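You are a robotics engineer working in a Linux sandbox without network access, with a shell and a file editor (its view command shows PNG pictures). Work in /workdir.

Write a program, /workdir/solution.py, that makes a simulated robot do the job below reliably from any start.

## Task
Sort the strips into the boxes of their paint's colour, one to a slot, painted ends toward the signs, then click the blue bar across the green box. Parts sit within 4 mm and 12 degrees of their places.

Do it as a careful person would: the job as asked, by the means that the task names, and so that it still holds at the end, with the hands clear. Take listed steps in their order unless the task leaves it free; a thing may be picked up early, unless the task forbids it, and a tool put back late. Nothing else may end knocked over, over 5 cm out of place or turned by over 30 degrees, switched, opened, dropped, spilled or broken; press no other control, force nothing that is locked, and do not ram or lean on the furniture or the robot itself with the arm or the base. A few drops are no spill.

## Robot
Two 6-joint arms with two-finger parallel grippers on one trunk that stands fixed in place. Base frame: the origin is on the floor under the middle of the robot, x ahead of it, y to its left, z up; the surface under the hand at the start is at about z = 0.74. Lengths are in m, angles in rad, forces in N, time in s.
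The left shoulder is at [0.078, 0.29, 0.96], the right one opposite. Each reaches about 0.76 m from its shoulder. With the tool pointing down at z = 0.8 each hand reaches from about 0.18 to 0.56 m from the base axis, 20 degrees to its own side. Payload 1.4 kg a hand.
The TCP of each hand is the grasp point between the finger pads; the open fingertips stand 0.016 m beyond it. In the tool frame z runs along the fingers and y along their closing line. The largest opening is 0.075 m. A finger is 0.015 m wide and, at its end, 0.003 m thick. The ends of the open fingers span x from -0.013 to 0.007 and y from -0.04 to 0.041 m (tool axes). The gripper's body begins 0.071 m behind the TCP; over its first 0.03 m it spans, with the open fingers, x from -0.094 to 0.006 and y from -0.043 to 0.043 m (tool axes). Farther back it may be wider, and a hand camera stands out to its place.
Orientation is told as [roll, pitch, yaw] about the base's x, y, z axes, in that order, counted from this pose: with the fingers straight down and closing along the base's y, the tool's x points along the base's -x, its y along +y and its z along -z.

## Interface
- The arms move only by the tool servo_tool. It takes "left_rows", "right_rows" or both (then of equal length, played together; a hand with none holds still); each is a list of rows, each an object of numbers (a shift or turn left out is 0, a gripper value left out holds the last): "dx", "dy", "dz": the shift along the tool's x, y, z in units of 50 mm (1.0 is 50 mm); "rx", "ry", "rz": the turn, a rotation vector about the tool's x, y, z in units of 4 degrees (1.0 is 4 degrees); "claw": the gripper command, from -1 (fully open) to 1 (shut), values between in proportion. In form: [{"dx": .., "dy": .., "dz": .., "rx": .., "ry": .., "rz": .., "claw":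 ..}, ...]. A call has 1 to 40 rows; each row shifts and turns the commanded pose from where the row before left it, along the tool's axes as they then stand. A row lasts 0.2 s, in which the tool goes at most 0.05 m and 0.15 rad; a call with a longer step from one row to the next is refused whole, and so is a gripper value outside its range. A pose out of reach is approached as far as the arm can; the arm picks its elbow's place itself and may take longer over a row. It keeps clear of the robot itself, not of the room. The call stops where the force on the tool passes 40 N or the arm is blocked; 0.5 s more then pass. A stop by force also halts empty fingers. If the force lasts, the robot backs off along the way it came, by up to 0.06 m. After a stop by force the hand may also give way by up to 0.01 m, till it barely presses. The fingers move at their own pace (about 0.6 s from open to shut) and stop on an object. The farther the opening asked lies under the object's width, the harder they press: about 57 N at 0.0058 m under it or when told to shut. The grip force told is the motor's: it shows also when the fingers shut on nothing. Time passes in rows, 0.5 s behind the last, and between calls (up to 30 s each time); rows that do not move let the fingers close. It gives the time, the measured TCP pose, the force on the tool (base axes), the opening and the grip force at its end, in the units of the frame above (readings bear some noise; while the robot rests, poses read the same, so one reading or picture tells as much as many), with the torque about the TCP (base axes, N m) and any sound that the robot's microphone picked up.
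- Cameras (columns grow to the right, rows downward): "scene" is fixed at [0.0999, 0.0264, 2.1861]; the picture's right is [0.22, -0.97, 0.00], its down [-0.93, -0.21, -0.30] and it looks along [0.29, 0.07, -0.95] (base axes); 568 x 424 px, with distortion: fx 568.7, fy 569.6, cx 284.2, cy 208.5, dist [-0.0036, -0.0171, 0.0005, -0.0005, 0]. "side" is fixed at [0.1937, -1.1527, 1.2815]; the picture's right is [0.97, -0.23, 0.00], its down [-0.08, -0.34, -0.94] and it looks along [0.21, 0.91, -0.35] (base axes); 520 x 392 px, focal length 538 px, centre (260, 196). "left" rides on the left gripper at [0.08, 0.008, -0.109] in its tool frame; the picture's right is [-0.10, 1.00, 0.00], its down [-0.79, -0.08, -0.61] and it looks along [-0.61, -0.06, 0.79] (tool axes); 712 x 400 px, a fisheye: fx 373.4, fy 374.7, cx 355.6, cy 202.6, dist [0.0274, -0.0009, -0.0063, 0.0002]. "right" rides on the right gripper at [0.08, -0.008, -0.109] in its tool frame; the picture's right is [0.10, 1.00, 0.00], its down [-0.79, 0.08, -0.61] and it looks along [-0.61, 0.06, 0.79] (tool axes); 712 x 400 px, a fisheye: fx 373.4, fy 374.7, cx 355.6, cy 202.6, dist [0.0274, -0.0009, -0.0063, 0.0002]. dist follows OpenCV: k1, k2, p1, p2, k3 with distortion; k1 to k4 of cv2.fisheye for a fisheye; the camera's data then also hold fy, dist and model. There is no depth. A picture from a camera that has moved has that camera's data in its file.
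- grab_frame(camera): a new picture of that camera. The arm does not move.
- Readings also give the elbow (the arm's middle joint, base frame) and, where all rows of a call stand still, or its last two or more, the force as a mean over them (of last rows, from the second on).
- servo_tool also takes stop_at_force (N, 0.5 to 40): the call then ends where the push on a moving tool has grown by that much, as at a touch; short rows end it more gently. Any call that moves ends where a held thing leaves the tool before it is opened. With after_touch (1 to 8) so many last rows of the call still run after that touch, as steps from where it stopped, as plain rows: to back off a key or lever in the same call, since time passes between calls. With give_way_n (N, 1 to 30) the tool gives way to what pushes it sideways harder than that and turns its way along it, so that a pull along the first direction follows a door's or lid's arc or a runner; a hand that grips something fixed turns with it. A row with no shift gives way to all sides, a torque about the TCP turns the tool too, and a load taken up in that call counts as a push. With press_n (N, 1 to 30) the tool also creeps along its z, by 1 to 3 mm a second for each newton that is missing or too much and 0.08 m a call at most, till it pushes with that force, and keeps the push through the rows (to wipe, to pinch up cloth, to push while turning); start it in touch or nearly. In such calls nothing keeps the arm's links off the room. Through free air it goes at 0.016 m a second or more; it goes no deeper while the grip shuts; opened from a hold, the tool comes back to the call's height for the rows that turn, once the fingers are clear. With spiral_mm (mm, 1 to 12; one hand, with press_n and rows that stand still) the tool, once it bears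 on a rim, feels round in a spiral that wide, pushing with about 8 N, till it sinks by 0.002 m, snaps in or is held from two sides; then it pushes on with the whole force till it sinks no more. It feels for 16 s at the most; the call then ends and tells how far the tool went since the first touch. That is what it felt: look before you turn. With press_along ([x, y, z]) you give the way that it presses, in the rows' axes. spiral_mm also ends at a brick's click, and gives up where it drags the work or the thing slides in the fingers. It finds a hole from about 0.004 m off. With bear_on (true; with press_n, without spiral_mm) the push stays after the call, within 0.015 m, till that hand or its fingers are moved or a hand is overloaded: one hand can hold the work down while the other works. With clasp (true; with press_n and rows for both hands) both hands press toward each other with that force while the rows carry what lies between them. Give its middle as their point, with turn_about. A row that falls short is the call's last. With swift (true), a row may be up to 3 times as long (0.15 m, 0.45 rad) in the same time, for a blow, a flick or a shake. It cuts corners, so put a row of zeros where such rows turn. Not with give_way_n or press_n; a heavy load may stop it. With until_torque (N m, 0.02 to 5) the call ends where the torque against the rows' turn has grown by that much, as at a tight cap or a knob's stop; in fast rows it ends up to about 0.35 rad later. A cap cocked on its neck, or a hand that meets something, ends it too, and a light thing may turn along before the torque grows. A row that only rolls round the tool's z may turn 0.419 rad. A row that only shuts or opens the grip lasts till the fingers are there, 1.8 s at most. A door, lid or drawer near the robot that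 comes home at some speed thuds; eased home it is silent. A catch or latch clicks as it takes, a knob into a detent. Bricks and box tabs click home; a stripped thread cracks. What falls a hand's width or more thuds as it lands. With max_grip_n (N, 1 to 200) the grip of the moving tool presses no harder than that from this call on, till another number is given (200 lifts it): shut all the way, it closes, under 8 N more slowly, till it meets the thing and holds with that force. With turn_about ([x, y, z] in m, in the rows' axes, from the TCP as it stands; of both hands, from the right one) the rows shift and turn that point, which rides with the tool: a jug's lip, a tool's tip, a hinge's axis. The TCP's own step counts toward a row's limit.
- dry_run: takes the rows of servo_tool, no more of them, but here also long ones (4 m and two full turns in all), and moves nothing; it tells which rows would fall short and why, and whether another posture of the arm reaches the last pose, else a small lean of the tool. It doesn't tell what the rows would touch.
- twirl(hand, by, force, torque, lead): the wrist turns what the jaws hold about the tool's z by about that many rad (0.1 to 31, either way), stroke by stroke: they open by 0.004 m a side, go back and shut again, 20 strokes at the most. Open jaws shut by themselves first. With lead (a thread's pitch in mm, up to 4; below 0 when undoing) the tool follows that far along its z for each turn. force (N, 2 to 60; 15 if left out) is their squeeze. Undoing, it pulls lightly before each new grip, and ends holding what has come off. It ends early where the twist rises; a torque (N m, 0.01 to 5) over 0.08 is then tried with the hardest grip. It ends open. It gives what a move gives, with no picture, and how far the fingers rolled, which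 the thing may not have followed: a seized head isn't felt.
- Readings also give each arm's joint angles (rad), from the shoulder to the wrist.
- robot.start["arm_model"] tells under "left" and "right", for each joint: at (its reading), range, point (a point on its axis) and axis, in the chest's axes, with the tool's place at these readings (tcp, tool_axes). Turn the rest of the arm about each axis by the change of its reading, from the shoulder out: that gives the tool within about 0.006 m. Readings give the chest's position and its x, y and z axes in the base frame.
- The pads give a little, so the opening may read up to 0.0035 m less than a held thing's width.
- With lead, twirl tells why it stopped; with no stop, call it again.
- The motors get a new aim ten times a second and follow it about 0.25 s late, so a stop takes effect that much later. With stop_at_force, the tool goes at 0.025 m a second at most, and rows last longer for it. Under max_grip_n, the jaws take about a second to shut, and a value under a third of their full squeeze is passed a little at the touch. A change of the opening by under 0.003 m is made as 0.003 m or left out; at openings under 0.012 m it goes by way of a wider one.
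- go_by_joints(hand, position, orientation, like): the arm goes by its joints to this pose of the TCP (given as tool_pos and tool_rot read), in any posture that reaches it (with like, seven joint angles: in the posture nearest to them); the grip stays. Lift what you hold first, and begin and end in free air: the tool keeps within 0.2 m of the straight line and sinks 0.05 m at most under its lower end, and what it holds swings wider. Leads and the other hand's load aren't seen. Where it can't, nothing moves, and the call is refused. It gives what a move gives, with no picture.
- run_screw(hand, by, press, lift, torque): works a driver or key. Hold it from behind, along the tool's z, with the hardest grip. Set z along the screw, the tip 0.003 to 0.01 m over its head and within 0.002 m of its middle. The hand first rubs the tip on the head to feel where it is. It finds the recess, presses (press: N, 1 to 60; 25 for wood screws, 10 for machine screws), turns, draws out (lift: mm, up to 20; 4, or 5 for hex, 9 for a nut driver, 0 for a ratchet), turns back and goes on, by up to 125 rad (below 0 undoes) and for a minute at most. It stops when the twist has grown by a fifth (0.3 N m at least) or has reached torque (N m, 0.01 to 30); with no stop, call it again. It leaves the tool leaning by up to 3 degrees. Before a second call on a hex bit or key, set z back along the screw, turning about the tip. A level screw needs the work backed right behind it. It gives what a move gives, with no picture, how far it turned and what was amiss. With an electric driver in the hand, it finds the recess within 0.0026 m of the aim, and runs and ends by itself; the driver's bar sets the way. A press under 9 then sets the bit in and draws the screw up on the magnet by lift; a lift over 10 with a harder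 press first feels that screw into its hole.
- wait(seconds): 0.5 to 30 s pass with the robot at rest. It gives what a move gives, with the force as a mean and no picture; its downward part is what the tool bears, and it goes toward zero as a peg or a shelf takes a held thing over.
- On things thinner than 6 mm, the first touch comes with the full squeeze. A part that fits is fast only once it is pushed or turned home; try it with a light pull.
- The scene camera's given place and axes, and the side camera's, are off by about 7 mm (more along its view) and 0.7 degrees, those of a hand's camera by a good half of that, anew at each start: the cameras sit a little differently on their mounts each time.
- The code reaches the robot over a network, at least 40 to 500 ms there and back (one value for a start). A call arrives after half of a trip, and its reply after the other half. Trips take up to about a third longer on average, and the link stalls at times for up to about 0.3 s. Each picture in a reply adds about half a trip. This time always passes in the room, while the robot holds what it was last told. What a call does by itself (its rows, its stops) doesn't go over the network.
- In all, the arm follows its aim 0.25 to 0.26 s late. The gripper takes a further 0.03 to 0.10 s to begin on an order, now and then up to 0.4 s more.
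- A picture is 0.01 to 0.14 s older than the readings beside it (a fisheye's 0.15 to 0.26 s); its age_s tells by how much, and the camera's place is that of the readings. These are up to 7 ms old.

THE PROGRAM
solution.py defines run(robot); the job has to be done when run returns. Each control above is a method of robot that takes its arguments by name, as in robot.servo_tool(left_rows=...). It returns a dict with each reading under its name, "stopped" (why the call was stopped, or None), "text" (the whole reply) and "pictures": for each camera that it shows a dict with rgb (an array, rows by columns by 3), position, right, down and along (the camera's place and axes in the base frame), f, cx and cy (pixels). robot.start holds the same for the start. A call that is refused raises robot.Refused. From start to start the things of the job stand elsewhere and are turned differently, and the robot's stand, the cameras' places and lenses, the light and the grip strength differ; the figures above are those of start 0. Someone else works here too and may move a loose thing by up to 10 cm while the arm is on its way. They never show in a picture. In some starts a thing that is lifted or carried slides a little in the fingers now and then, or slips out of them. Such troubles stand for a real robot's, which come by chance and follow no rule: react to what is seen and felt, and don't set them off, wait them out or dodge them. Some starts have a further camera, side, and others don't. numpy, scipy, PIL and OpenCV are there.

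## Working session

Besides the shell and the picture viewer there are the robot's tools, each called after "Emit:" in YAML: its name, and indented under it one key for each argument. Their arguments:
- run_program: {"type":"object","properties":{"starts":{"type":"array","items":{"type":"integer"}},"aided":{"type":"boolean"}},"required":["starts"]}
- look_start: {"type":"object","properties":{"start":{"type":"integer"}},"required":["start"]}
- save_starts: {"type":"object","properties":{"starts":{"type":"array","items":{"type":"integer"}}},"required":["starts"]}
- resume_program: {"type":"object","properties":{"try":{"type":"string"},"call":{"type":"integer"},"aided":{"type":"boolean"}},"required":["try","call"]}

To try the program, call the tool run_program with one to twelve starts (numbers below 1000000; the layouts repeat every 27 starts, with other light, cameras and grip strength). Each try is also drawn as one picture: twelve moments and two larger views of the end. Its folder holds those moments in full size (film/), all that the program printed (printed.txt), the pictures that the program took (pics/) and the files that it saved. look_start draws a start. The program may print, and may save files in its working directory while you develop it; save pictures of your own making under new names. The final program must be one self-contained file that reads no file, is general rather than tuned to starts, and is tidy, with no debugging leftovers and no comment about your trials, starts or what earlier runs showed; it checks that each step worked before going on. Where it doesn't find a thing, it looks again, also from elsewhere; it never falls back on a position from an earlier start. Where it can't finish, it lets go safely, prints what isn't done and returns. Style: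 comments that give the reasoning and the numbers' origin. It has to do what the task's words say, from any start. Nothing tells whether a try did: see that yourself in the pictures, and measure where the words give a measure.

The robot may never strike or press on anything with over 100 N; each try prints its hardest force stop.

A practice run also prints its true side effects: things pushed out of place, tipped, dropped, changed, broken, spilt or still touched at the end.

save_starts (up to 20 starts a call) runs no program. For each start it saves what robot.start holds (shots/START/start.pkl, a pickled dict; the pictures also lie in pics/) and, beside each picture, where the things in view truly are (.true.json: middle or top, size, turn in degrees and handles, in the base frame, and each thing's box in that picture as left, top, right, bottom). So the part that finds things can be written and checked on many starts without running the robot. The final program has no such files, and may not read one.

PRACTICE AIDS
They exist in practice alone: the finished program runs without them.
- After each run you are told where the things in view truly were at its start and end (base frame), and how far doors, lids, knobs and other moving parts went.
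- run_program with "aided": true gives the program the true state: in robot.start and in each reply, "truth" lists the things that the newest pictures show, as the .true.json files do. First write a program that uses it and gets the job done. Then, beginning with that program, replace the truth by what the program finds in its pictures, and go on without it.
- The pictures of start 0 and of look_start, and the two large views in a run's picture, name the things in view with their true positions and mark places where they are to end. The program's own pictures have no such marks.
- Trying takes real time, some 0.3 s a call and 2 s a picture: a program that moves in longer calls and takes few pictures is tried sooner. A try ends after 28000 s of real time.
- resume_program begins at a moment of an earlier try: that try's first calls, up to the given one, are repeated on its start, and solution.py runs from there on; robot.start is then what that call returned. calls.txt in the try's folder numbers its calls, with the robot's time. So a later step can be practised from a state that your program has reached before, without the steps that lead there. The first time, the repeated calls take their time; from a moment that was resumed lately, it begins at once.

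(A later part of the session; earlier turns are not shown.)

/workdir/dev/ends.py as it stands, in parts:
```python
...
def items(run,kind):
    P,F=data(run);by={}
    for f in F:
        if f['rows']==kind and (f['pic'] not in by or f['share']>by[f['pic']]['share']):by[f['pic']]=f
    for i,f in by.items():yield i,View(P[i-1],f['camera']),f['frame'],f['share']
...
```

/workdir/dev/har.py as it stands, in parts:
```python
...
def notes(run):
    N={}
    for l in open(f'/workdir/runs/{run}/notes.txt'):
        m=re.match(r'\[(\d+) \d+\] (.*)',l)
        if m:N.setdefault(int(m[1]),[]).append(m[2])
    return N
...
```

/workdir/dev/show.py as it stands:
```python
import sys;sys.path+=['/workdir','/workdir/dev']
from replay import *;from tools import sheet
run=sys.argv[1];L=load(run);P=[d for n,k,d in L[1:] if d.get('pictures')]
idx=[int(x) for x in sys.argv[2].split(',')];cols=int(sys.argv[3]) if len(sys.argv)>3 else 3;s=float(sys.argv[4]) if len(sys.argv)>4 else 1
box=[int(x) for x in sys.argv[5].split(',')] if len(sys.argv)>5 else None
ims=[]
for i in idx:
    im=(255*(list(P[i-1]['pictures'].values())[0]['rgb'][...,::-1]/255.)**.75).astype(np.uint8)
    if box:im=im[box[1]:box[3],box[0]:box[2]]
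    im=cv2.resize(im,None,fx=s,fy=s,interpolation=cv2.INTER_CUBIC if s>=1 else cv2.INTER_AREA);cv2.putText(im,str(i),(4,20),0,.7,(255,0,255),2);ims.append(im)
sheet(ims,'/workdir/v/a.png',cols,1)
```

Emit:
run_program:
  starts: [297,300,303,307,311,314,318,321]
  aided: true

```text
start 297: the program ran to its end; ended at 358 s after 226 calls; force stops 0; side effects: none; picture: runs/047_start297/film.png
truly, at the start (base frame, m): yellow-tipped strip middle [0.5, 0.486, 0.766], turned -108.0 degrees; green-tipped strip middle [0.493, 0.465, 0.766], turned -108.0 degrees; green-tipped strip middle [0.486, 0.444, 0.766], turned 72.0 degrees; yellow-tipped strip middle [0.48, 0.423, 0.766], turned -108.0 degrees; green-tipped strip middle [0.473, 0.402, 0.766], turned -108.0 degrees; yellow-tipped strip middle [0.466, 0.381, 0.766], turned 72.0 degrees; yellow-tipped strip middle [0.459, 0.36, 0.766], turned -108.0 degrees; green-tipped strip middle [0.453, 0.339, 0.766], turned -108.0 degrees; green-tipped strip middle [0.389, -0.206, 0.766], turned -96.0 degrees; red-tipped strip middle [0.386, -0.227, 0.766], turned 84.0 degrees; green-tipped strip middle [0.384, -0.249, 0.766], turned -96.0 degrees; green-tipped strip middle [0.382, -0.271, 0.766], turned -96.0 degrees; red-tipped strip middle [0.38, -0.293, 0.766], turned -96.0 degrees; red-tipped strip middle [0.378, -0.315, 0.766], turned -96.0 degrees; green-tipped strip middle [0.376, -0.337, 0.766], turned 84.0 degrees; red-tipped strip middle [0.374, -0.359, 0.766], turned -96.0 degrees
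truly, at the end (base frame, m): yellow-tipped strip middle [0.5, 0.486, 0.766], turned -108.0 degrees; green-tipped strip middle [0.493, 0.465, 0.766], turned -108.0 degrees; green-tipped strip middle [0.486, 0.444, 0.766], turned 72.0 degrees; yellow-tipped strip middle [0.48, 0.423, 0.766], turned -108.0 degrees; green-tipped strip middle [0.473, 0.402, 0.766], turned -108.0 degrees; yellow-tipped strip middle [0.466, 0.381, 0.766], turned 72.0 degrees; yellow-tipped strip middle [0.459, 0.36, 0.766], turned -108.0 degrees; green-tipped strip middle [0.453, 0.339, 0.766], turned -108.0 degrees; green-tipped strip middle [0.389, -0.206, 0.766], turned -96.0 degrees; red-tipped strip middle [0.386, -0.227, 0.766], turned 84.0 degrees; green-tipped strip middle [0.384, -0.249, 0.766], turned -96.0 degrees; green-tipped strip middle [0.382, -0.271, 0.766], turned -96.0 degrees; red-tipped strip middle [0.38, -0.293, 0.766], turned -96.0 degrees; red-tipped strip middle [0.378, -0.315, 0.766], turned -96.0 degrees; green-tipped strip middle [0.376, -0.337, 0.766], turned 84.0 degrees; red-tipped strip middle [0.374, -0.359, 0.766], turned -96.0 degrees
tips 2; 43 lay {0: 3.26, 90: 2.18, -90: 2.5, 180: 2.36}
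installed

start 300: the program ran to its end; ended at 592 s after 275 calls; force stops 0; side effects: none; picture: runs/047_start300/film.png
truly, at the start (base frame, m): yellow-tipped strip middle [0.533, 0.373, 0.766], turned -103.0 degrees; green-tipped strip middle [0.528, 0.351, 0.766], turned -103.0 degrees; green-tipped strip middle [0.523, 0.33, 0.766], turned 77.0 degrees; yellow-tipped strip middle [0.518, 0.308, 0.766], turned -103.0 degrees; green-tipped strip middle [0.513, 0.287, 0.766], turned -103.0 degrees; yellow-tipped strip middle [0.508, 0.265, 0.766], turned 77.0 degrees; yellow-tipped strip middle [0.503, 0.244, 0.766], turned -103.0 degrees; green-tipped strip middle [0.498, 0.223, 0.766], turned -103.0 degrees; green-tipped strip middle [0.491, -0.346, 0.766], turned -101.0 degrees; red-tipped strip middle [0.487, -0.368, 0.766], turned 79.0 degrees; green-tipped strip middle [0.483, -0.389, 0.766], turned -101.0 degrees; green-tipped strip middle [0.479, -0.411, 0.766], turned -101.0 degrees; red-tipped strip middle [0.474, -0.432, 0.766], turned -101.0 degrees; red-tipped strip middle [0.47, -0.454, 0.766], turned -101.0 degrees; green-tipped strip middle [0.466, -0.476, 0.766], turned 79.0 degrees; red-tipped strip middle [0.462, -0.497, 0.766], turned -101.0 degrees
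truly, at the end (base frame, m): yellow-tipped strip middle [0.533, 0.373, 0.766], turned -103.0 degrees; green-tipped strip middle [0.528, 0.351, 0.766], turned -103.0 degrees; green-tipped strip middle [0.523, 0.33, 0.766], turned 77.0 degrees; yellow-tipped strip middle [0.518, 0.308, 0.766], turned -103.0 degrees; green-tipped strip middle [0.513, 0.287, 0.766], turned -103.0 degrees; yellow-tipped strip middle [0.508, 0.265, 0.766], turned 77.0 degrees; yellow-tipped strip middle [0.503, 0.244, 0.766], turned -103.0 degrees; green-tipped strip middle [0.498, 0.223, 0.766], turned -103.0 degrees; green-tipped strip middle [0.491, -0.346, 0.766], turned -101.0 degrees; red-tipped strip middle [0.487, -0.368, 0.766], turned 79.0 degrees; green-tipped strip middle [0.483, -0.389, 0.766], turned -101.0 degrees; green-tipped strip middle [0.479, -0.411, 0.766], turned -101.0 degrees; red-tipped strip middle [0.474, -0.432, 0.766], turned -101.0 degrees; red-tipped strip middle [0.47, -0.454, 0.766], turned -101.0 degrees; green-tipped strip middle [0.466, -0.476, 0.766], turned 79.0 degrees; red-tipped strip middle [0.462, -0.497, 0.766], turned -101.0 degrees
tips 2; 39 left -90 16; 44 left 90 17; 50 left 180 21; 57 lay {0: 2.27, 90: 1.75, -90: 1.96, 180: 1.97}
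installed

start 303: the program ran to its end; ended at 477 s after 229 calls; force stops 0; side effects: none; picture: runs/047_start303/film.png
truly, at the start (base frame, m): yellow-tipped strip middle [0.485, 0.429, 0.766], turned -97.0 degrees; green-tipped strip middle [0.482, 0.407, 0.766], turned -97.0 degrees; green-tipped strip middle [0.48, 0.385, 0.766], turned 83.0 degrees; yellow-tipped strip middle [0.477, 0.363, 0.766], turned -97.0 degrees; green-tipped strip middle [0.474, 0.342, 0.766], turned -97.0 degrees; yellow-tipped strip middle [0.472, 0.32, 0.766], turned 83.0 degrees; yellow-tipped strip middle [0.469, 0.298, 0.766], turned -97.0 degrees; green-tipped strip middle [0.466, 0.276, 0.766], turned -97.0 degrees; green-tipped strip middle [0.523, -0.297, 0.766], turned -104.0 degrees; red-tipped strip middle [0.517, -0.318, 0.766], turned 76.0 degrees; green-tipped strip middle [0.512, -0.34, 0.766], turned -104.0 degrees; green-tipped strip middle [0.507, -0.361, 0.766], turned -104.0 degrees; red-tipped strip middle [0.502, -0.383, 0.766], turned -104.0 degrees; red-tipped strip middle [0.497, -0.404, 0.766], turned -104.0 degrees; green-tipped strip middle [0.492, -0.425, 0.766], turned 76.0 degrees; red-tipped strip middle [0.487, -0.447, 0.766], turned -104.0 degrees
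truly, at the end (base frame, m): yellow-tipped strip middle [0.491, 0.443, 0.766], turned -96.0 degrees; green-tipped strip middle [0.489, 0.421, 0.766], turned -96.0 degrees; green-tipped strip middle [0.486, 0.399, 0.766], turned 84.0 degrees; yellow-tipped strip middle [0.484, 0.378, 0.766], turned -96.0 degrees; green-tipped strip middle [0.482, 0.356, 0.766], turned -96.0 degrees; yellow-tipped strip middle [0.479, 0.334, 0.766], turned 84.0 degrees; yellow-tipped strip middle [0.481, 0.311, 0.766], turned -96.0 degrees; green-tipped strip middle [0.481, 0.289, 0.766], turned -96.0 degrees; green-tipped strip middle [0.523, -0.297, 0.766], turned -104.0 degrees; red-tipped strip middle [0.517, -0.318, 0.766], turned 76.0 degrees; green-tipped strip middle [0.512, -0.34, 0.766], turned -104.0 degrees; green-tipped strip middle [0.507, -0.361, 0.766], turned -104.0 degrees; red-tipped strip middle [0.502, -0.383, 0.766], turned -104.0 degrees; red-tipped strip middle [0.497, -0.404, 0.766], turned -104.0 degrees; green-tipped strip middle [0.492, -0.425, 0.766], turned 76.0 degrees; red-tipped strip middle [0.487, -0.447, 0.766], turned -104.0 degrees
tips 2; 44 lay {0: 3.03, 90: 2.72, -90: 2.53, 180: 2.35}
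installed

start 307: the program ran to its end; ended at 693 s after 434 calls; force stops 0; side effects: none; picture: runs/047_start307/film.png
truly, at the start (base frame, m): yellow-tipped strip middle [0.528, 0.414, 0.766], turned -79.0 degrees; green-tipped strip middle [0.532, 0.392, 0.766], turned -79.0 degrees; green-tipped strip middle [0.537, 0.371, 0.766], turned 101.0 degrees; yellow-tipped strip middle [0.541, 0.349, 0.766], turned -79.0 degrees; green-tipped strip middle [0.545, 0.327, 0.766], turned -79.0 degrees; yellow-tipped strip middle [0.549, 0.306, 0.766], turned 101.0 degrees; yellow-tipped strip middle [0.553, 0.284, 0.766], turned -79.0 degrees; green-tipped strip middle [0.557, 0.263, 0.766], turned -79.0 degrees; green-tipped strip middle [0.45, -0.247, 0.766], turned -104.0 degrees; red-tipped strip middle [0.445, -0.269, 0.766], turned 76.0 degrees; green-tipped strip middle [0.439, -0.29, 0.766], turned -104.0 degrees; green-tipped strip middle [0.434, -0.311, 0.766], turned -104.0 degrees; red-tipped strip middle [0.429, -0.333, 0.766], turned -104.0 degrees; red-tipped strip middle [0.424, -0.354, 0.766], turned -104.0 degrees; green-tipped strip middle [0.419, -0.375, 0.766], turned 76.0 degrees; red-tipped strip middle [0.414, -0.397, 0.766], turned -104.0 degrees
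truly, at the end (base frame, m): yellow-tipped strip middle [0.528, 0.414, 0.766], turned -79.0 degrees; green-tipped strip middle [0.532, 0.392, 0.766], turned -79.0 degrees; green-tipped strip middle [0.537, 0.371, 0.766], turned 101.0 degrees; yellow-tipped strip middle [0.541, 0.349, 0.766], turned -79.0 degrees; green-tipped strip middle [0.545, 0.327, 0.766], turned -79.0 degrees; yellow-tipped strip middle [0.549, 0.306, 0.766], turned 101.0 degrees; yellow-tipped strip middle [0.553, 0.284, 0.766], turned -79.0 degrees; green-tipped strip middle [0.557, 0.263, 0.766], turned -79.0 degrees; green-tipped strip middle [0.45, -0.247, 0.766], turned -104.0 degrees; red-tipped strip middle [0.445, -0.269, 0.766], turned 76.0 degrees; green-tipped strip middle [0.439, -0.29, 0.766], turned -104.0 degrees; green-tipped strip middle [0.434, -0.311, 0.766], turned -104.0 degrees; red-tipped strip middle [0.429, -0.333, 0.766], turned -104.0 degrees; red-tipped strip middle [0.424, -0.354, 0.766], turned -104.0 degrees; green-tipped strip middle [0.419, -0.375, 0.766], turned 76.0 degrees; red-tipped strip middle [0.414, -0.397, 0.766], turned -104.0 degrees
tips 1; 83 right 90 16; 90 left 90 16; 99 lay {0: 2.49, 90: 1.95, -90: 1.75, 180: 1.91}
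installed

start 311: the program ran to its end; ended at 757 s after 495 calls; force stops 0; side effects: none; picture: runs/047_start311/film.png
truly, at the start (base frame, m): yellow-tipped strip middle [0.424, 0.45, 0.766], turned -57.0 degrees; green-tipped strip middle [0.436, 0.431, 0.766], turned -57.0 degrees; green-tipped strip middle [0.448, 0.413, 0.766], turned 123.0 degrees; yellow-tipped strip middle [0.46, 0.394, 0.766], turned -57.0 degrees; green-tipped strip middle [0.472, 0.376, 0.766], turned -57.0 degrees; yellow-tipped strip middle [0.483, 0.358, 0.766], turned 123.0 degrees; yellow-tipped strip middle [0.495, 0.339, 0.766], turned -57.0 degrees; green-tipped strip middle [0.507, 0.321, 0.766], turned -57.0 degrees; green-tipped strip middle [0.569, -0.243, 0.766], turned -80.0 degrees; red-tipped strip middle [0.573, -0.264, 0.766], turned 100.0 degrees; green-tipped strip middle [0.577, -0.286, 0.766], turned -80.0 degrees; green-tipped strip middle [0.581, -0.308, 0.766], turned -80.0 degrees; red-tipped strip middle [0.585, -0.329, 0.766], turned -80.0 degrees; red-tipped strip middle [0.589, -0.351, 0.766], turned -80.0 degrees; green-tipped strip middle [0.592, -0.373, 0.766], turned 100.0 degrees; red-tipped strip middle [0.596, -0.394, 0.766], turned -80.0 degrees
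truly, at the end (base frame, m): yellow-tipped strip middle [0.424, 0.45, 0.766], turned -57.0 degrees; green-tipped strip middle [0.436, 0.431, 0.766], turned -57.0 degrees; green-tipped strip middle [0.448, 0.413, 0.766], turned 123.0 degrees; yellow-tipped strip middle [0.46, 0.394, 0.766], turned -57.0 degrees; green-tipped strip middle [0.472, 0.376, 0.766], turned -57.0 degrees; yellow-tipped strip middle [0.483, 0.358, 0.766], turned 123.0 degrees; yellow-tipped strip middle [0.495, 0.339, 0.766], turned -57.0 degrees; green-tipped strip middle [0.507, 0.321, 0.766], turned -57.0 degrees; green-tipped strip middle [0.569, -0.243, 0.766], turned -80.0 degrees; red-tipped strip middle [0.573, -0.264, 0.766], turned 100.0 degrees; green-tipped strip middle [0.577, -0.286, 0.766], turned -80.0 degrees; green-tipped strip middle [0.581, -0.308, 0.766], turned -80.0 degrees; red-tipped strip middle [0.585, -0.329, 0.766], turned -80.0 degrees; red-tipped strip middle [0.589, -0.351, 0.766], turned -80.0 degrees; green-tipped strip middle [0.592, -0.373, 0.766], turned 100.0 degrees; red-tipped strip middle [0.596, -0.394, 0.766], turned -80.0 degrees
tips 2; 34 left -90 16; 41 left -90 16; 78 lay {0: 4.46, 90: 3.38, -90: 3.58, 180: 3.69}
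84 left -90 16; 90 lay {0: 1.62, 90: 1.12, -90: 1.26, 180: 1.25}
installed

start 314: the program ran to its end; ended at 382 s after 210 calls; force stops 0; side effects: none; picture: runs/047_start314/film.png
truly, at the start (base frame, m): yellow-tipped strip middle [0.459, 0.393, 0.766], turned -111.0 degrees; green-tipped strip middle [0.451, 0.372, 0.766], turned -111.0 degrees; green-tipped strip middle [0.443, 0.351, 0.766], turned 69.0 degrees; yellow-tipped strip middle [0.435, 0.331, 0.766], turned -111.0 degrees; green-tipped strip middle [0.428, 0.31, 0.766], turned -111.0 degrees; yellow-tipped strip middle [0.42, 0.29, 0.766], turned 69.0 degrees; yellow-tipped strip middle [0.412, 0.269, 0.766], turned -111.0 degrees; green-tipped strip middle [0.404, 0.249, 0.766], turned -111.0 degrees; green-tipped strip middle [0.532, -0.331, 0.766], turned -105.0 degrees; red-tipped strip middle [0.526, -0.353, 0.766], turned 75.0 degrees; green-tipped strip middle [0.52, -0.374, 0.766], turned -105.0 degrees; green-tipped strip middle [0.515, -0.395, 0.766], turned -105.0 degrees; red-tipped strip middle [0.509, -0.417, 0.766], turned -105.0 degrees; red-tipped strip middle [0.504, -0.438, 0.766], turned -105.0 degrees; green-tipped strip middle [0.498, -0.459, 0.766], turned 75.0 degrees; red-tipped strip middle [0.492, -0.48, 0.766], turned -105.0 degrees
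truly, at the end (base frame, m): yellow-tipped strip middle [0.459, 0.393, 0.766], turned -111.0 degrees; green-tipped strip middle [0.451, 0.372, 0.766], turned -111.0 degrees; green-tipped strip middle [0.443, 0.351, 0.766], turned 69.0 degrees; yellow-tipped strip middle [0.435, 0.331, 0.766], turned -111.0 degrees; green-tipped strip middle [0.428, 0.31, 0.766], turned -111.0 degrees; yellow-tipped strip middle [0.42, 0.29, 0.766], turned 69.0 degrees; yellow-tipped strip middle [0.412, 0.269, 0.766], turned -111.0 degrees; green-tipped strip middle [0.404, 0.249, 0.766], turned -111.0 degrees; green-tipped strip middle [0.532, -0.331, 0.766], turned -105.0 degrees; red-tipped strip middle [0.526, -0.353, 0.766], turned 75.0 degrees; green-tipped strip middle [0.52, -0.374, 0.766], turned -105.0 degrees; green-tipped strip middle [0.515, -0.395, 0.766], turned -105.0 degrees; red-tipped strip middle [0.509, -0.417, 0.766], turned -105.0 degrees; red-tipped strip middle [0.504, -0.438, 0.766], turned -105.0 degrees; green-tipped strip middle [0.498, -0.459, 0.766], turned 75.0 degrees; red-tipped strip middle [0.492, -0.48, 0.766], turned -105.0 degrees
tips 1; 34 right 90 16; 39 lay {0: 1.67, 90: 1.36, -90: 1.16, 180: 1.22}
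installed

start 318: the program ran to its end; ended at 429 s after 246 calls; force stops 0; side effects: none; picture: runs/047_start318/film.png
truly, at the start (base frame, m): yellow-tipped strip middle [0.455, 0.54, 0.766], turned -58.0 degrees; green-tipped strip middle [0.466, 0.521, 0.766], turned -58.0 degrees; green-tipped strip middle [0.478, 0.503, 0.766], turned 122.0 degrees; yellow-tipped strip middle [0.489, 0.484, 0.766], turned -58.0 degrees; green-tipped strip middle [0.501, 0.465, 0.766], turned -58.0 degrees; yellow-tipped strip middle [0.512, 0.447, 0.766], turned 122.0 degrees; yellow-tipped strip middle [0.524, 0.428, 0.766], turned -58.0 degrees; green-tipped strip middle [0.535, 0.409, 0.766], turned -58.0 degrees; green-tipped strip middle [0.455, -0.202, 0.766], turned -53.0 degrees; red-tipped strip middle [0.468, -0.22, 0.766], turned 127.0 degrees; green-tipped strip middle [0.481, -0.237, 0.766], turned -53.0 degrees; green-tipped strip middle [0.495, -0.255, 0.766], turned -53.0 degrees; red-tipped strip middle [0.508, -0.273, 0.766], turned -53.0 degrees; red-tipped strip middle [0.521, -0.29, 0.766], turned -53.0 degrees; green-tipped strip middle [0.534, -0.308, 0.766], turned 127.0 degrees; red-tipped strip middle [0.547, -0.325, 0.766], turned -53.0 degrees
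truly, at the end (base frame, m): yellow-tipped strip middle [0.455, 0.54, 0.766], turned -58.0 degrees; green-tipped strip middle [0.466, 0.521, 0.766], turned -58.0 degrees; green-tipped strip middle [0.478, 0.503, 0.766], turned 122.0 degrees; yellow-tipped strip middle [0.489, 0.484, 0.766], turned -58.0 degrees; green-tipped strip middle [0.501, 0.465, 0.766], turned -58.0 degrees; yellow-tipped strip middle [0.512, 0.447, 0.766], turned 122.0 degrees; yellow-tipped strip middle [0.524, 0.428, 0.766], turned -58.0 degrees; green-tipped strip middle [0.535, 0.409, 0.766], turned -58.0 degrees; green-tipped strip middle [0.455, -0.202, 0.766], turned -53.0 degrees; red-tipped strip middle [0.468, -0.22, 0.766], turned 127.0 degrees; green-tipped strip middle [0.481, -0.237, 0.766], turned -53.0 degrees; green-tipped strip middle [0.495, -0.255, 0.766], turned -53.0 degrees; red-tipped strip middle [0.508, -0.273, 0.766], turned -53.0 degrees; red-tipped strip middle [0.521, -0.29, 0.766], turned -53.0 degrees; green-tipped strip middle [0.534, -0.308, 0.766], turned 127.0 degrees; red-tipped strip middle [0.547, -0.325, 0.766], turned -53.0 degrees
tips 2; 38 right 90 16; 42 left 90 16; 49 lay {0: 3.2, 90: 2.06, -90: 2.12, 180: 1.98}
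installed

start 321: the program ran to its end; ended at 410 s after 199 calls; force stops 0; side effects: none; picture: runs/047_start321/film.png
truly, at the start (base frame, m): yellow-tipped strip middle [0.476, 0.41, 0.766], turned -101.0 degrees; green-tipped strip middle [0.472, 0.388, 0.766], turned -101.0 degrees; green-tipped strip middle [0.468, 0.367, 0.766], turned 79.0 degrees; yellow-tipped strip middle [0.464, 0.345, 0.766], turned -101.0 degrees; green-tipped strip middle [0.459, 0.324, 0.766], turned -101.0 degrees; yellow-tipped strip middle [0.455, 0.302, 0.766], turned 79.0 degrees; yellow-tipped strip middle [0.451, 0.28, 0.766], turned -101.0 degrees; green-tipped strip middle [0.447, 0.259, 0.766], turned -101.0 degrees; green-tipped strip middle [0.562, -0.289, 0.766], turned -77.0 degrees; red-tipped strip middle [0.567, -0.31, 0.766], turned 103.0 degrees; green-tipped strip middle [0.572, -0.331, 0.766], turned -77.0 degrees; green-tipped strip middle [0.578, -0.353, 0.766], turned -77.0 degrees; red-tipped strip middle [0.583, -0.374, 0.766], turned -77.0 degrees; red-tipped strip middle [0.588, -0.396, 0.766], turned -77.0 degrees; green-tipped strip middle [0.593, -0.417, 0.766], turned 103.0 degrees; red-tipped strip middle [0.598, -0.438, 0.766], turned -77.0 degrees
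truly, at the end (base frame, m): yellow-tipped strip middle [0.476, 0.41, 0.766], turned -101.0 degrees; green-tipped strip middle [0.472, 0.388, 0.766], turned -101.0 degrees; green-tipped strip middle [0.468, 0.367, 0.766], turned 79.0 degrees; yellow-tipped strip middle [0.464, 0.345, 0.766], turned -101.0 degrees; green-tipped strip middle [0.459, 0.324, 0.766], turned -101.0 degrees; yellow-tipped strip middle [0.455, 0.302, 0.766], turned 79.0 degrees; yellow-tipped strip middle [0.451, 0.28, 0.766], turned -101.0 degrees; green-tipped strip middle [0.447, 0.259, 0.766], turned -101.0 degrees; green-tipped strip middle [0.562, -0.289, 0.766], turned -77.0 degrees; red-tipped strip middle [0.567, -0.31, 0.766], turned 103.0 degrees; green-tipped strip middle [0.572, -0.331, 0.766], turned -77.0 degrees; green-tipped strip middle [0.578, -0.353, 0.766], turned -77.0 degrees; red-tipped strip middle [0.583, -0.374, 0.766], turned -77.0 degrees; red-tipped strip middle [0.588, -0.396, 0.766], turned -77.0 degrees; green-tipped strip middle [0.593, -0.417, 0.766], turned 103.0 degrees; red-tipped strip middle [0.598, -0.438, 0.766], turned -77.0 degrees
tips 1; 32 right 90 16; 39 lay {0: 2.54, 90: 1.7, -90: 1.9, 180: 1.72}
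installed
```

```bash
cd /workdir; for s in 303 307 311; do echo == $s; grep -vE 'fit:|search|spot|see_lying|bar:find|calibrate|bar:see' runs/047_start$s/notes.txt | tr -s ' ' | cut -c1-110; done
```

```text
== 303
[17 92] < find_board [array([0., 0., 0.]), array([653.1782, -73.9198, 732.6582])] 629.08
[18 92] > fetch left [739.28 320.9 756. ] [-90.2 2.92 10.9 ]
[18 92] > take left [739.28 320.9 756. ] [-90.2 2.92 10.9 ]
[21 130] < shut_on left 21.9 [-90.24 4.28 13.56] [-0.8 -0.5 3. ]
[22 136] > put_down left [-40.99 0. 11.4 ]
[22 136] < free_place [286.74 -98.89 756. ] -90.0
[22 151] < press True [288.9 -15.47 771.12] [-0.1 -0.4 11. ]
[23 162] > take left [289.42 -99.61 755.99] [-40.99 0. 11.4 ]
[25 179] < shut_on left 21.1 [-42.09 -0.1 13.41] [0.5 0.8 3.4]
[25 182] < free_place [286.74 141.11 752. ] -45.0
[25 201] < press True [264.32 179.67 769.86] [-0.4 -1.2 8.4]
[25 205] TROUBLE fake tipped on purpose
[26 212] > fetch right [275.46 123.72 756. ] [-30.38 0. 11.42]
[26 212] > take right [275.46 123.72 756. ] [-30.38 0. 11.42]
[30 238] < shut_on right 21.1 [-30.96 0.07 13.98] [-1.6 -1.6 -0.4]
[31 245] > put_down left [-40.99 0. 11.4 ]
[31 245] < free_place [ 306.77 -186.98 756. ] -60.0
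[31 261] < press True [ 286.26 -167.17 769.75] [-0.2 -0.4 10.1]
[32 275] > take left [ 299.3 -194.81 755.99] [-40.99 0. 11.4 ]
[35 296] < shut_on left 21.1 [-42.75 -0.12 12.37] [-2.3 4.2 1.8]
[35 298] < free_place [286.74 141.11 752. ] -45.0
[35 319] < press True [266.21 179.47 768.03] [-1.4 -2.4 10.9]
[35 323] TROUBLE fake tipped on purpose
[36 330] > fetch right [279.79 122.99 756. ] [-30.38 0. 11.42]
[36 330] > take right [279.79 122.99 756. ] [-30.38 0. 11.42]
[38 350] < shut_on right 21.1 [-31.76 -0.1 15.46] [-2.1 -1.2 0.5]
[39 356] > put_down left [-40.99 0. 11.4 ]
[39 356] < free_place [ 306.77 -186.98 756. ] -60.0
[39 375] < press True [ 286.03 -173.83 772.81] [ 0.6 -0.9 12.2]
[40 388] > take left [ 300.97 -201.64 755.99] [-40.99 0. 11.4 ]
[44 413] < shut_on left 21.1 [-41.75 -0.09 15.8 ] [ 0.9 -0.6 3.5]
[44 415] > lay left 0.0
[47 443] > click left 0
[48 447] bar:click 0.94 [ 0.38 0.28 0.72 9.08 -3.87 -3.5 ] [506.77 -9.43 783.42]
[48 468] SOUND heard snap
[48 468] < press True [506.35 -9.28 802.86] [-2.9 1.8 21.4]
== 307
[17 78] < find_board [array([0., 0., 0.]), array([ 771.3829, -143.5973, 741.5397])] 755.3
[18 78] > drag [697.79 -19.21 756. ] right [ 691.31 -102.86 779.63] [ 0. -0.02 0. ] 10
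[21 117] > drag [ 717.05 -105.13 756. ] right [ 711.56 -189.24 779.24] [-0. -0.02 -0. ] 8
[24 159] > fetch right [ 689.63 -251.24 756. ] [-45.38 5.18 10.18]
[24 159] > take right [ 689.63 -251.24 756. ] [-45.38 5.18 10.18]
[27 184] < press True [ 690.84 -294.09 764.47] [-8.2 -0.8 5.4]
[28 188] < shut_on right 25.9 [-45.97 4.55 9.09] [-0.1 -0.5 4.5]
[28 194] STOP stopped in row 19 (right hand): the held thing left the tool; the commanded pose is now the meas
[28 194] TROUBLE play the right hand has lost what it held
[29 200] > take right [ 583.35 -264.1 755.99] [-45.17 0. 10.64]
[35 237] TROUBLE reach_for the fingers do not line up
[36 244] > take right [ 585.81 -263.37 756. ] [-45.17 0. 10.64]
[40 273] > fetch right [ 586.27 -263.93 755.99] [-30.38 0. 11.42]
[40 273] > take right [ 586.27 -263.93 755.99] [-30.38 0. 11.42]
[43 299] > fetch right [ 593.21 -266.52 755.99] [-30.38 1.79 11.28]
[43 299] > take right [ 593.21 -266.52 755.99] [-30.38 1.79 11.28]
[49 329] > take right [ 647.4 -299.61 755.99] [-45.17 0. 10.64]
[51 346] > fetch right [ 600.04 -274.8 756. ] [-30.38 1.79 11.28]
[51 346] > take right [ 600.04 -274.8 756. ] [-30.38 1.79 11.28]
[56 367] > fetch right [ 599.89 -274.88 756. ] [-25.56 1.13 10.79]
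[56 367] > take right [ 599.89 -274.88 756. ] [-25.56 1.13 10.79]
[64 410] > take right [ 647.19 -300.19 755.98] [-45.17 0. 10.64]
[66 430] > fetch right [ 599.93 -274.81 756. ] [-25.56 1.13 10.79]
[66 430] > take right [ 599.93 -274.81 756. ] [-25.56 1.13 10.79]
[72 462] > fetch right [ 600. -274.7 756. ] [-33.4 1.73 10.95]
[72 462] > take right [ 600. -274.7 756. ] [-33.4 1.73 10.95]
[76 480] > fetch right [ 600.11 -274.79 756. ] [-30.38 3.53 10.86]
[76 480] > take right [ 600.11 -274.79 756. ] [-30.38 3.53 10.86]
[78 493] > fetch right [ 600.1 -274.68 756. ] [-25.56 2.81 10.48]
[78 493] > take right [ 600.1 -274.68 756. ] [-25.56 2.81 10.48]
[82 509] < shut_on right 16.3 [-25.18 3.96 13.69] [-0.7 0.8 0.6]
[83 514] < free_place [317.06 99.94 752. ] 45.0
[83 542] < press False [305.1 76.07 755.93] [-4.8 -3.8 5.9]
[83 545] TROUBLE up tipped on purpose
[84 552] > fetch left [341.34 108.51 756. ] [-27.95 0. 11.3 ]
[84 552] > take left [341.34 108.51 756. ] [-27.95 0. 11.3 ]
[89 572] < shut_on left 16.0 [-27.73 0.1 14.28] [ 1.9 -0.7 0.2]
[90 576] > turn_up left
[90 576] < plan_passing [360. 0. 900.] 90
[95 600] < shut_on right 21.4 [38.52 0.07 11.57] [2.1 2.3 0.5]
[95 603] > put_down right [-45.17 0. 10.64]
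[95 603] < free_place [317.06 39.94 756. ] 90.0
[95 616] < press True [314.15 76.33 769.68] [ 0.6 0.9 10.8]
[96 627] > take right [317.42 33.4 755.99] [-45.17 0. 10.64]
[99 642] < shut_on right 21.1 [-46.44 -0.21 13.52] [0.3 0.1 1.9]
[99 644] > lay right 0.0
[102 666] > click right 0
[103 670] bar:click 0.94 [-0.47 -0.22 0.66 -7.95 -6.78 0.86] [559.21 -19.56 784.78]
[103 685] SOUND heard snap
[103 685] < press True [560.68 -17.54 803.53] [-3.3 -2.8 18.6]
== 311
[17 78] < find_board [array([0., 0., 0.]), array([748.684 , 33.2128, 741.1648])] 710.93
[18 78] > fetch left [783.56 425.46 756. ] [-93.17 -3.81 9.93]
[18 78] > take left [783.56 425.46 756. ] [-93.17 -3.81 9.93]
[21 105] < press True [687.22 431.55 764.5 ] [ 0. -1.7 7.1]
[22 109] < shut_on left 25.4 [-96.2 -2.59 8.63] [ 1.3 -0.1 3.8]
[23 114] > put_down left [-45.17 0. 10.64]
[23 114] < free_place [ 323.28 -183.09 756. ] -90.0
[23 129] < press True [323.54 -93.07 763.75] [-3.8 3.8 11.7]
[24 140] > take left [ 327.12 -188.22 755.99] [-45.17 0. 10.64]
[27 156] < shut_on left 20.8 [-43.2 0.06 13.66] [-1.3 3.1 2.2]
[27 158] < free_place [ 303.28 -123.09 752. ] -75.0
[27 181] < press True [301.61 -79.82 763.09] [-0.7 1. 8.1]
[27 183] STOP None ["left hand out of reach, approached as far as the arm can: row 1 (row 1: the arm can't tak
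[27 183] TROUBLE play the left arm was stopped
[28 191] > take left [ 289.12 -125.79 756. ] [-45.17 0. 10.64]
[34 228] < shut_on left 16.1 [-44.13 -0.13 6.22] [-0.9 0.3 0.1]
[34 230] < free_place [ 303.28 -213.09 752. ] -75.0
[34 248] < press True [ 302.41 -171.13 759.83] [-0.5 1.9 9.5]
[34 249] STOP None ["left hand out of reach, approached as far as the arm can: row 1 (row 1: the arm can't tak
[34 249] TROUBLE play the left arm was stopped
[35 258] > take left [ 283.64 -216.8 756. ] [-45.17 0. 10.64]
[41 297] < shut_on left 16.1 [-41.34 -0.23 8.17] [0. 0.3 0.1]
[41 299] > turn_up left
[41 299] < plan_passing [360. 0. 900.] -90
[43 317] < shut_on right 21.1 [51.82 -0.1 10.52] [-2.6 -0.9 -0.7]
[43 321] > put_down left [-45.17 0. 10.64]
[43 321] < free_place [343.26 -30.29 756. ] -90.0
[43 341] < press True [342.47 -80.74 763.21] [-2.6 -4.1 15.2]
[44 351] > take left [342.2 -29.39 755.99] [-45.17 0. 10.64]
[52 400] TROUBLE reach_for the fingers do not line up
[53 408] > take left [349.44 -31.18 755.99] [-45.17 0. 10.64]
[57 436] TROUBLE reach_for the fingers do not line up
[58 442] > fetch left [349.44 -31.14 755.99] [-30.38 0. 11.42]
[58 442] > take left [349.44 -31.14 755.99] [-30.38 0. 11.42]
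[66 493] TROUBLE reach_for the fingers do not line up
[67 500] > fetch right [351.7 -31.94 755.99] [-30.38 0. 11.42]
[67 500] > take right [351.7 -31.94 755.99] [-30.38 0. 11.42]
[70 516] < shut_on right 21.1 [-28.89 0.19 14.54] [1.1 0.9 3.6]
[71 520] > put_down left [-45.17 0. 10.64]
[71 520] < free_place [ 343.26 -240.29 756. ] -60.0
[71 535] < press True [ 327.06 -216.07 769.14] [ 0. -0.2 10.9]
[72 547] > take left [ 340.49 -235.52 756. ] [-45.17 0. 10.64]
[78 585] < shut_on left 21.4 [-42.24 0.04 11.09] [-0.2 0. 0.3]
[78 587] > lay left 0.0
[81 606] TROUBLE see_held it has moved in the fingers
[81 608] > put_down left [-45.17 0. 10.64]
[81 608] < free_place [ 344.18 -182.16 756. ] -75.0
[81 613] STOP stopped in row 16 (left hand): the arm was blocked; the commanded pose is now the measured one [
[81 613] TROUBLE play the left arm was stopped
[81 615] STOP stopped in row 5 (left hand): the held thing left the tool; the commanded pose is now the measur
[81 615] TROUBLE play the left hand has lost what it held
[82 621] > take left [359.39 -66.2 756. ] [-45.17 0. 10.64]
[84 634] < shut_on left 15.8 [-45.84 0.08 12.81] [-0.3 0.6 6.8]
[84 636] > turn_up left
[84 636] < plan_passing [360. 0. 900.] -90
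[87 657] < shut_on right 21.1 [54. -0.39 10.2 ] [ 1.9 -1.4 0.4]
[87 660] > put_down left [-45.17 0. 10.64]
[87 660] < free_place [343.26 -30.29 756. ] -90.0
[87 680] < press True [343.41 -84.59 763.29] [-1.3 -2.6 13.7]
[88 690] > take left [345.33 -31.72 755.99] [-45.17 0. 10.64]
[90 703] < shut_on left 21.1 [-46.41 -0.06 13.18] [-2.5 1.3 3.1]
[90 706] > lay left 0.0
[93 728] > click left 0
[94 732] bar:click 0.95 [ 0.76 0.11 0.61 9.57 -1.58 1.44] [565.1 28.57 783.29]
[94 749] SOUND heard snap
[94 749] < press True [563.27 29.14 803.32] [-9.5 5.9 22.4]
```

View /workdir/runs/047_start303/film.png

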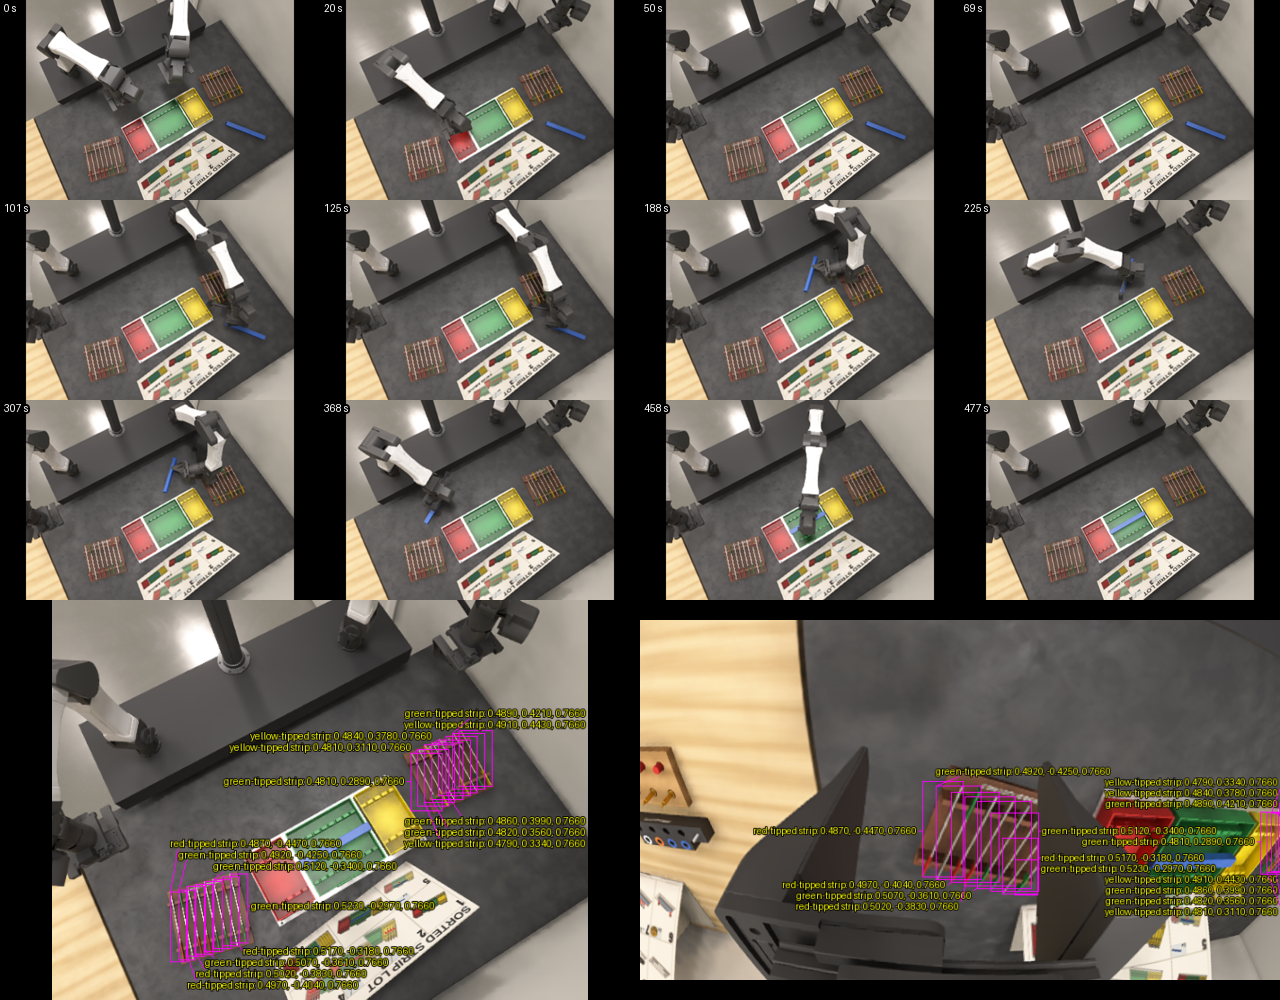

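```bash
cd /workdir; cat > dev/lying.py <<'EOF'
import sys,re
# condensed see_lying lines: best share and position per shape
from collections import OrderedDict
run=sys.argv[1];a,b=int(sys.argv[2]),int(sys.argv[3])
cur=None;acc=OrderedDict()
def flush():
    global acc
    if acc: print(cur,' | '.join('%s %.2f %s'%(k,v[0],v[1]) for k,v in acc.items()))
    acc=OrderedDict()
for l in open('runs/%s/notes.txt'%run):
    m=re.match(r'\[(\d+) (\d+)\] (.*)',l)
    if not m or not a<=int(m[1])<=b: continue
    mm=re.match(r'bar:(see_lying|find)( t-?\d+)? ([\d.]+) \[.*?\] \[(.*)\]',m[3])
    if mm:
        key='[%s %s] %s'%(m[1],m[2],mm[1][:4])
        if key!=cur: flush();cur=key
        k=(mm[2] or 't0').strip();s=float(mm[3])
        if s>acc.get(k,(-1,))[0]: acc[k]=(s,','.join('%d'%round(float(x)) for x in mm[4].split()))
    elif not re.match('fit:|search|spot',m[3]):
        flush();print(re.sub(' +',' ',l.strip())[:130])
flush()
EOF
python dev/lying.py 047_start307 28 83
```

```text
[28 184] see_ t0 0.88 694,-248,754 | t90 0.45 700,-244,752 | t-90 0.38 693,-244,753 | t180 0.60 697,-244,750
[28 188] < shut_on right 25.9 [-45.97 4.55 9.09] [-0.1 -0.5 4.5]
[28 194] STOP stopped in row 19 (right hand): the held thing left the tool; the commanded pose is now the measured one []
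[28 194] TROUBLE play the right hand has lost what it held
[29 200] find t0 0.65 580,-262,756 | t90 0.65 583,-261,756 | t-90 0.40 578,-263,756 | t180 0.66 583,-264,756
[29 200] > take right [ 583.35 -264.1 755.99] [-45.17 0. 10.64]
[30 211] see_ t0 0.67 579,-258,755 | t90 0.50 584,-248,751 | t-90 0.21 580,-268,755 | t180 0.58 580,-254,752
[31 214] see_ t0 0.70 576,-257,754 | t90 0.62 581,-250,751 | t-90 0.56 565,-250,752 | t180 0.64 577,-259,754
[32 222] see_ t0 0.59 578,-256,755 | t90 0.59 582,-248,755 | t-90 0.46 574,-248,753 | t180 0.35 579,-255,755
[33 228] see_ t0 0.58 575,-254,754 | t90 0.34 593,-252,752 | t-90 0.42 581,-248,758 | t180 0.38 575,-245,757
[34 232] see_ t0 0.55 578,-254,755 | t90 0.60 582,-250,754 | t-90 0.44 574,-248,754 | t180 0.63 580,-237,749
[35 237] see_ t0 0.51 582,-256,755 | t90 0.48 583,-248,755 | t-90 0.41 577,-248,754 | t180 0.58 583,-238,751
[35 237] TROUBLE reach_for the fingers do not line up
[36 244] find t0 0.63 582,-263,756 | t90 0.63 586,-261,756 | t-90 0.39 581,-264,756 | t180 0.70 586,-263,756
[36 244] > take right [ 585.81 -263.37 756. ] [-45.17 0. 10.64]
[37 255] see_ t0 0.67 581,-258,754 | t90 0.53 583,-267,754 | t-90 0.56 587,-251,751 | t180 0.60 581,-262,755
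[38 257] see_ t0 0.69 581,-257,754 | t90 0.53 583,-267,754 | t-90 0.55 586,-250,751 | t180 0.63 581,-261,755
[39 266] see_ t0 0.59 580,-256,753 | t90 0.63 583,-250,754 | t-90 0.52 584,-250,755 | t180 0.46 580,-257,758
[39 266] TROUBLE see_lying it is not where it was
[40 273] find t0 0.61 583,-264,756 | t90 0.52 588,-265,756 | t-90 0.37 584,-272,756 | t180 0.70 586,-264,756
[40 273] > fetch right [ 586.27 -263.93 755.99] [-30.38 0. 11.42]
[40 273] > take right [ 586.27 -263.93 755.99] [-30.38 0. 11.42]
[41 283] see_ t0 0.51 583,-264,758 | t90 0.60 587,-264,756 | t-90 0.54 575,-263,756 | t180 0.43 584,-264,756
[42 292] see_ t0 0.67 588,-260,755 | t90 0.54 591,-264,756 | t-90 0.38 578,-261,755 | t180 0.66 588,-264,756
[42 292] TROUBLE see_lying it is not where it was
[43 299] find t0 0.61 589,-266,756 | t90 0.54 594,-268,756 | t-90 0.39 586,-274,756 | t180 0.65 593,-267,756
[43 299] > fetch right [ 593.21 -266.52 755.99] [-30.38 1.79 11.28]
[43 299] > take right [ 593.21 -266.52 755.99] [-30.38 1.79 11.28]
[44 306] see_ t0 0.48 590,-266,756 | t90 0.45 593,-266,756 | t-90 0.51 581,-266,756 | t180 0.69 584,-266,756
[45 308] see_ t0 0.47 584,-266,757 | t90 0.34 581,-266,756 | t-90 0.67 581,-266,755 | t180 0.68 584,-266,756
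[46 311] see_ t0 0.49 582,-267,756 | t90 0.39 594,-267,755 | t-90 0.47 598,-267,756 | t180 0.51 582,-269,755
[46 311] TROUBLE see_lying it is not where it was
[47 318] find t0 0.52 596,-277,756 | t90 0.38 601,-278,756 | t-90 0.40 594,-287,756 | t180 0.42 600,-274,756
[48 324] find t0 0.29 690,-303,756 | t90 0.12 680,-284,756 | t-90 0.13 678,-286,756 | t180 0.26 693,-303,756
[49 329] find t0 0.59 648,-294,756 | t90 0.62 647,-300,756 | t-90 0.55 647,-299,756 | t180 0.41 642,-300,756
[49 329] > take right [ 647.4 -299.61 755.99] [-45.17 0. 10.64]
[50 340] see_ t0 0.06 649,-299,756 | t90 0.04 650,-302,755 | t-90 0.06 645,-298,755 | t180 0.06 646,-298,756
[50 340] TROUBLE see_lying it is not where it was
[51 346] find t0 0.52 596,-277,756 | t90 0.57 600,-275,756 | t-90 0.39 596,-277,756 | t180 0.42 600,-274,756
[51 346] > fetch right [ 600.04 -274.8 756. ] [-30.38 1.79 11.28]
[51 346] > take right [ 600.04 -274.8 756. ] [-30.38 1.79 11.28]
[52 353] see_ t0 0.58 592,-274,753 | t90 0.60 595,-274,756 | t-90 0.51 590,-274,756 | t180 0.51 593,-274,755
[53 355] see_ t0 0.58 594,-274,755 | t90 0.46 597,-274,756 | t-90 0.58 591,-274,755 | t180 0.73 594,-274,756
[54 358] see_ t0 0.62 593,-270,756 | t90 0.48 596,-275,757 | t-90 0.55 590,-274,756 | t180 0.55 592,-273,756
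[55 360] see_ t0 0.67 592,-274,756 | t90 0.52 595,-272,752 | t-90 0.43 589,-272,760 | t180 0.53 591,-273,756
[55 360] TROUBLE see_lying it is not where it was
[56 367] find t0 0.56 596,-277,756 | t90 0.59 600,-275,756 | t-90 0.40 597,-277,756 | t180 0.40 600,-274,756
[56 367] > fetch right [ 599.89 -274.88 756. ] [-25.56 1.13 10.79]
[56 367] > take right [ 599.89 -274.88 756. ] [-25.56 1.13 10.79]
[57 377] see_ t0 0.53 591,-274,755 | t90 0.62 594,-274,756 | t-90 0.58 589,-274,756 | t180 0.62 591,-274,756
[58 381] see_ t0 0.66 594,-274,754 | t90 0.47 595,-274,756 | t-90 0.73 591,-274,756 | t180 0.79 594,-274,754
[59 383] see_ t0 0.59 592,-274,753 | t90 0.62 593,-274,754 | t-90 0.56 589,-274,754 | t180 0.60 591,-274,754
[60 386] see_ t0 0.61 593,-274,753 | t90 0.60 595,-274,754 | t-90 0.58 590,-274,754 | t180 0.61 592,-274,752
[61 392] see_ t0 0.56 593,-274,751 | t90 0.57 596,-274,752 | t-90 0.56 590,-274,752 | t180 0.40 593,-268,759
[61 392] TROUBLE see_lying it is not where it was
[62 398] find t0 0.52 596,-277,756 | t90 0.41 601,-278,756 | t-90 0.35 598,-286,756 | t180 0.40 600,-274,756
[63 404] find t0 0.15 673,-280,756 | t90 0.09 675,-279,756 | t-90 0.10 670,-281,756 | t180 0.25 686,-311,756
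[64 410] find t0 0.35 623,-326,756 | t90 0.53 647,-301,756 | t-90 0.64 647,-300,756 | t180 0.45 643,-299,756
[64 410] > take right [ 647.19 -300.19 755.98] [-45.17 0. 10.64]
[65 424] see_ t0 0.06 645,-295,757 | t90 0.03 646,-299,756 | t-90 0.06 648,-293,759 | t180 0.06 647,-297,757
[65 424] TROUBLE see_lying it is not where it was
[66 430] find t0 0.52 596,-277,756 | t90 0.58 600,-275,756 | t-90 0.38 596,-277,756 | t180 0.43 600,-274,756
[66 430] > fetch right [ 599.93 -274.81 756. ] [-25.56 1.13 10.79]
[66 430] > take right [ 599.93 -274.81 756. ] [-25.56 1.13 10.79]
[67 439] see_ t0 0.56 593,-274,752 | t90 0.62 595,-274,756 | t-90 0.56 591,-274,756 | t180 0.54 593,-274,756
[68 441] see_ t0 0.68 593,-274,753 | t90 0.43 595,-274,756 | t-90 0.56 590,-274,756 | t180 0.56 593,-274,754
[69 443] see_ t0 0.67 593,-274,754 | t90 0.29 590,-274,756 | t-90 0.57 590,-274,756 | t180 0.78 593,-274,753
[70 448] see_ t0 0.57 593,-274,752 | t90 0.59 595,-274,753 | t-90 0.56 590,-274,753 | t180 0.57 592,-274,755
[71 456] see_ t0 0.58 592,-274,754 | t90 0.42 595,-274,755 | t-90 0.56 590,-274,755 | t180 0.54 593,-274,753
[71 456] TROUBLE see_lying it is not where it was
[72 462] find t0 0.52 596,-277,756 | t90 0.59 600,-275,756 | t-90 0.40 596,-277,756 | t180 0.41 600,-274,756
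[72 462] > fetch right [ 600. -274.7 756. ] [-33.4 1.73 10.95]
[72 462] > take right [ 600. -274.7 756. ] [-33.4 1.73 10.95]
[73 469] see_ t0 0.56 593,-274,755 | t90 0.69 596,-272,756 | t-90 0.65 590,-274,756 | t180 0.63 593,-277,758
[74 471] see_ t0 0.69 594,-271,756 | t90 0.56 597,-271,755 | t-90 0.66 591,-272,756 | t180 0.73 595,-273,755
[75 473] see_ t0 0.55 593,-274,759 | t90 0.49 598,-273,750 | t-90 0.38 590,-272,755 | t180 0.38 593,-275,759
[75 473] TROUBLE see_lying it is not where it was
[76 480] find t0 0.54 596,-277,756 | t90 0.58 600,-275,756 | t-90 0.40 597,-277,756 | t180 0.43 600,-274,756
[76 480] > fetch right [ 600.11 -274.79 756. ] [-30.38 3.53 10.86]
[76 480] > take right [ 600.11 -274.79 756. ] [-30.38 3.53 10.86]
[77 486] see_ t0 0.49 597,-275,755 | t90 0.44 599,-275,756 | t-90 0.48 593,-274,763 | t180 0.51 600,-275,754
[77 486] TROUBLE see_lying it is not where it was
[78 493] find t0 0.52 596,-277,756 | t90 0.60 600,-275,756 | t-90 0.40 596,-277,756 | t180 0.42 600,-274,756
[78 493] > fetch right [ 600.1 -274.68 756. ] [-25.56 2.81 10.48]
[78 493] > take right [ 600.1 -274.68 756. ] [-25.56 2.81 10.48]
[79 500] see_ t0 0.58 597,-274,751 | t90 0.59 598,-274,761 | t-90 0.49 594,-274,761 | t180 0.26 599,-275,756
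[80 502] see_ t0 0.55 596,-274,752 | t90 0.55 597,-274,762 | t-90 0.42 593,-274,761 | t180 0.42 599,-275,748
[81 504] see_ t0 0.53 598,-274,752 | t90 0.59 598,-274,762 | t-90 0.47 594,-274,763 | t180 0.42 602,-275,747
[82 505] see_ t0 0.56 597,-274,751 | t90 0.57 597,-274,762 | t-90 0.50 593,-274,762 | t180 0.51 596,-274,761
[82 509] < shut_on right 16.3 [-25.18 3.96 13.69] [-0.7 0.8 0.6]
[83 514] bar:see_held t90 0.56 [ -7.26 -0.44 0.18 -11.34 7.88 -0.73] [ 475.17 -282.16 835.46]
[83 514] bar:see_held t90 0.63 [ -5.61 -0.38 6.13 -12.55 10.16 -0.84] [ 473.69 -280.29 841.15]
[83 514] < free_place [317.06 99.94 752. ] 45.0
[83 542] < press False [305.1 76.07 755.93] [-4.8 -3.8 5.9]
[83 545] TROUBLE up tipped on purpose
```

```bash
cd /workdir; python dev/show.py 047_start307 29,30,32,42,49,52,57,79,83 3 0.7; sed -n '/^# .*the bar/,$p' src/c_shapes.py | head -150
```

```text
(no output)
```

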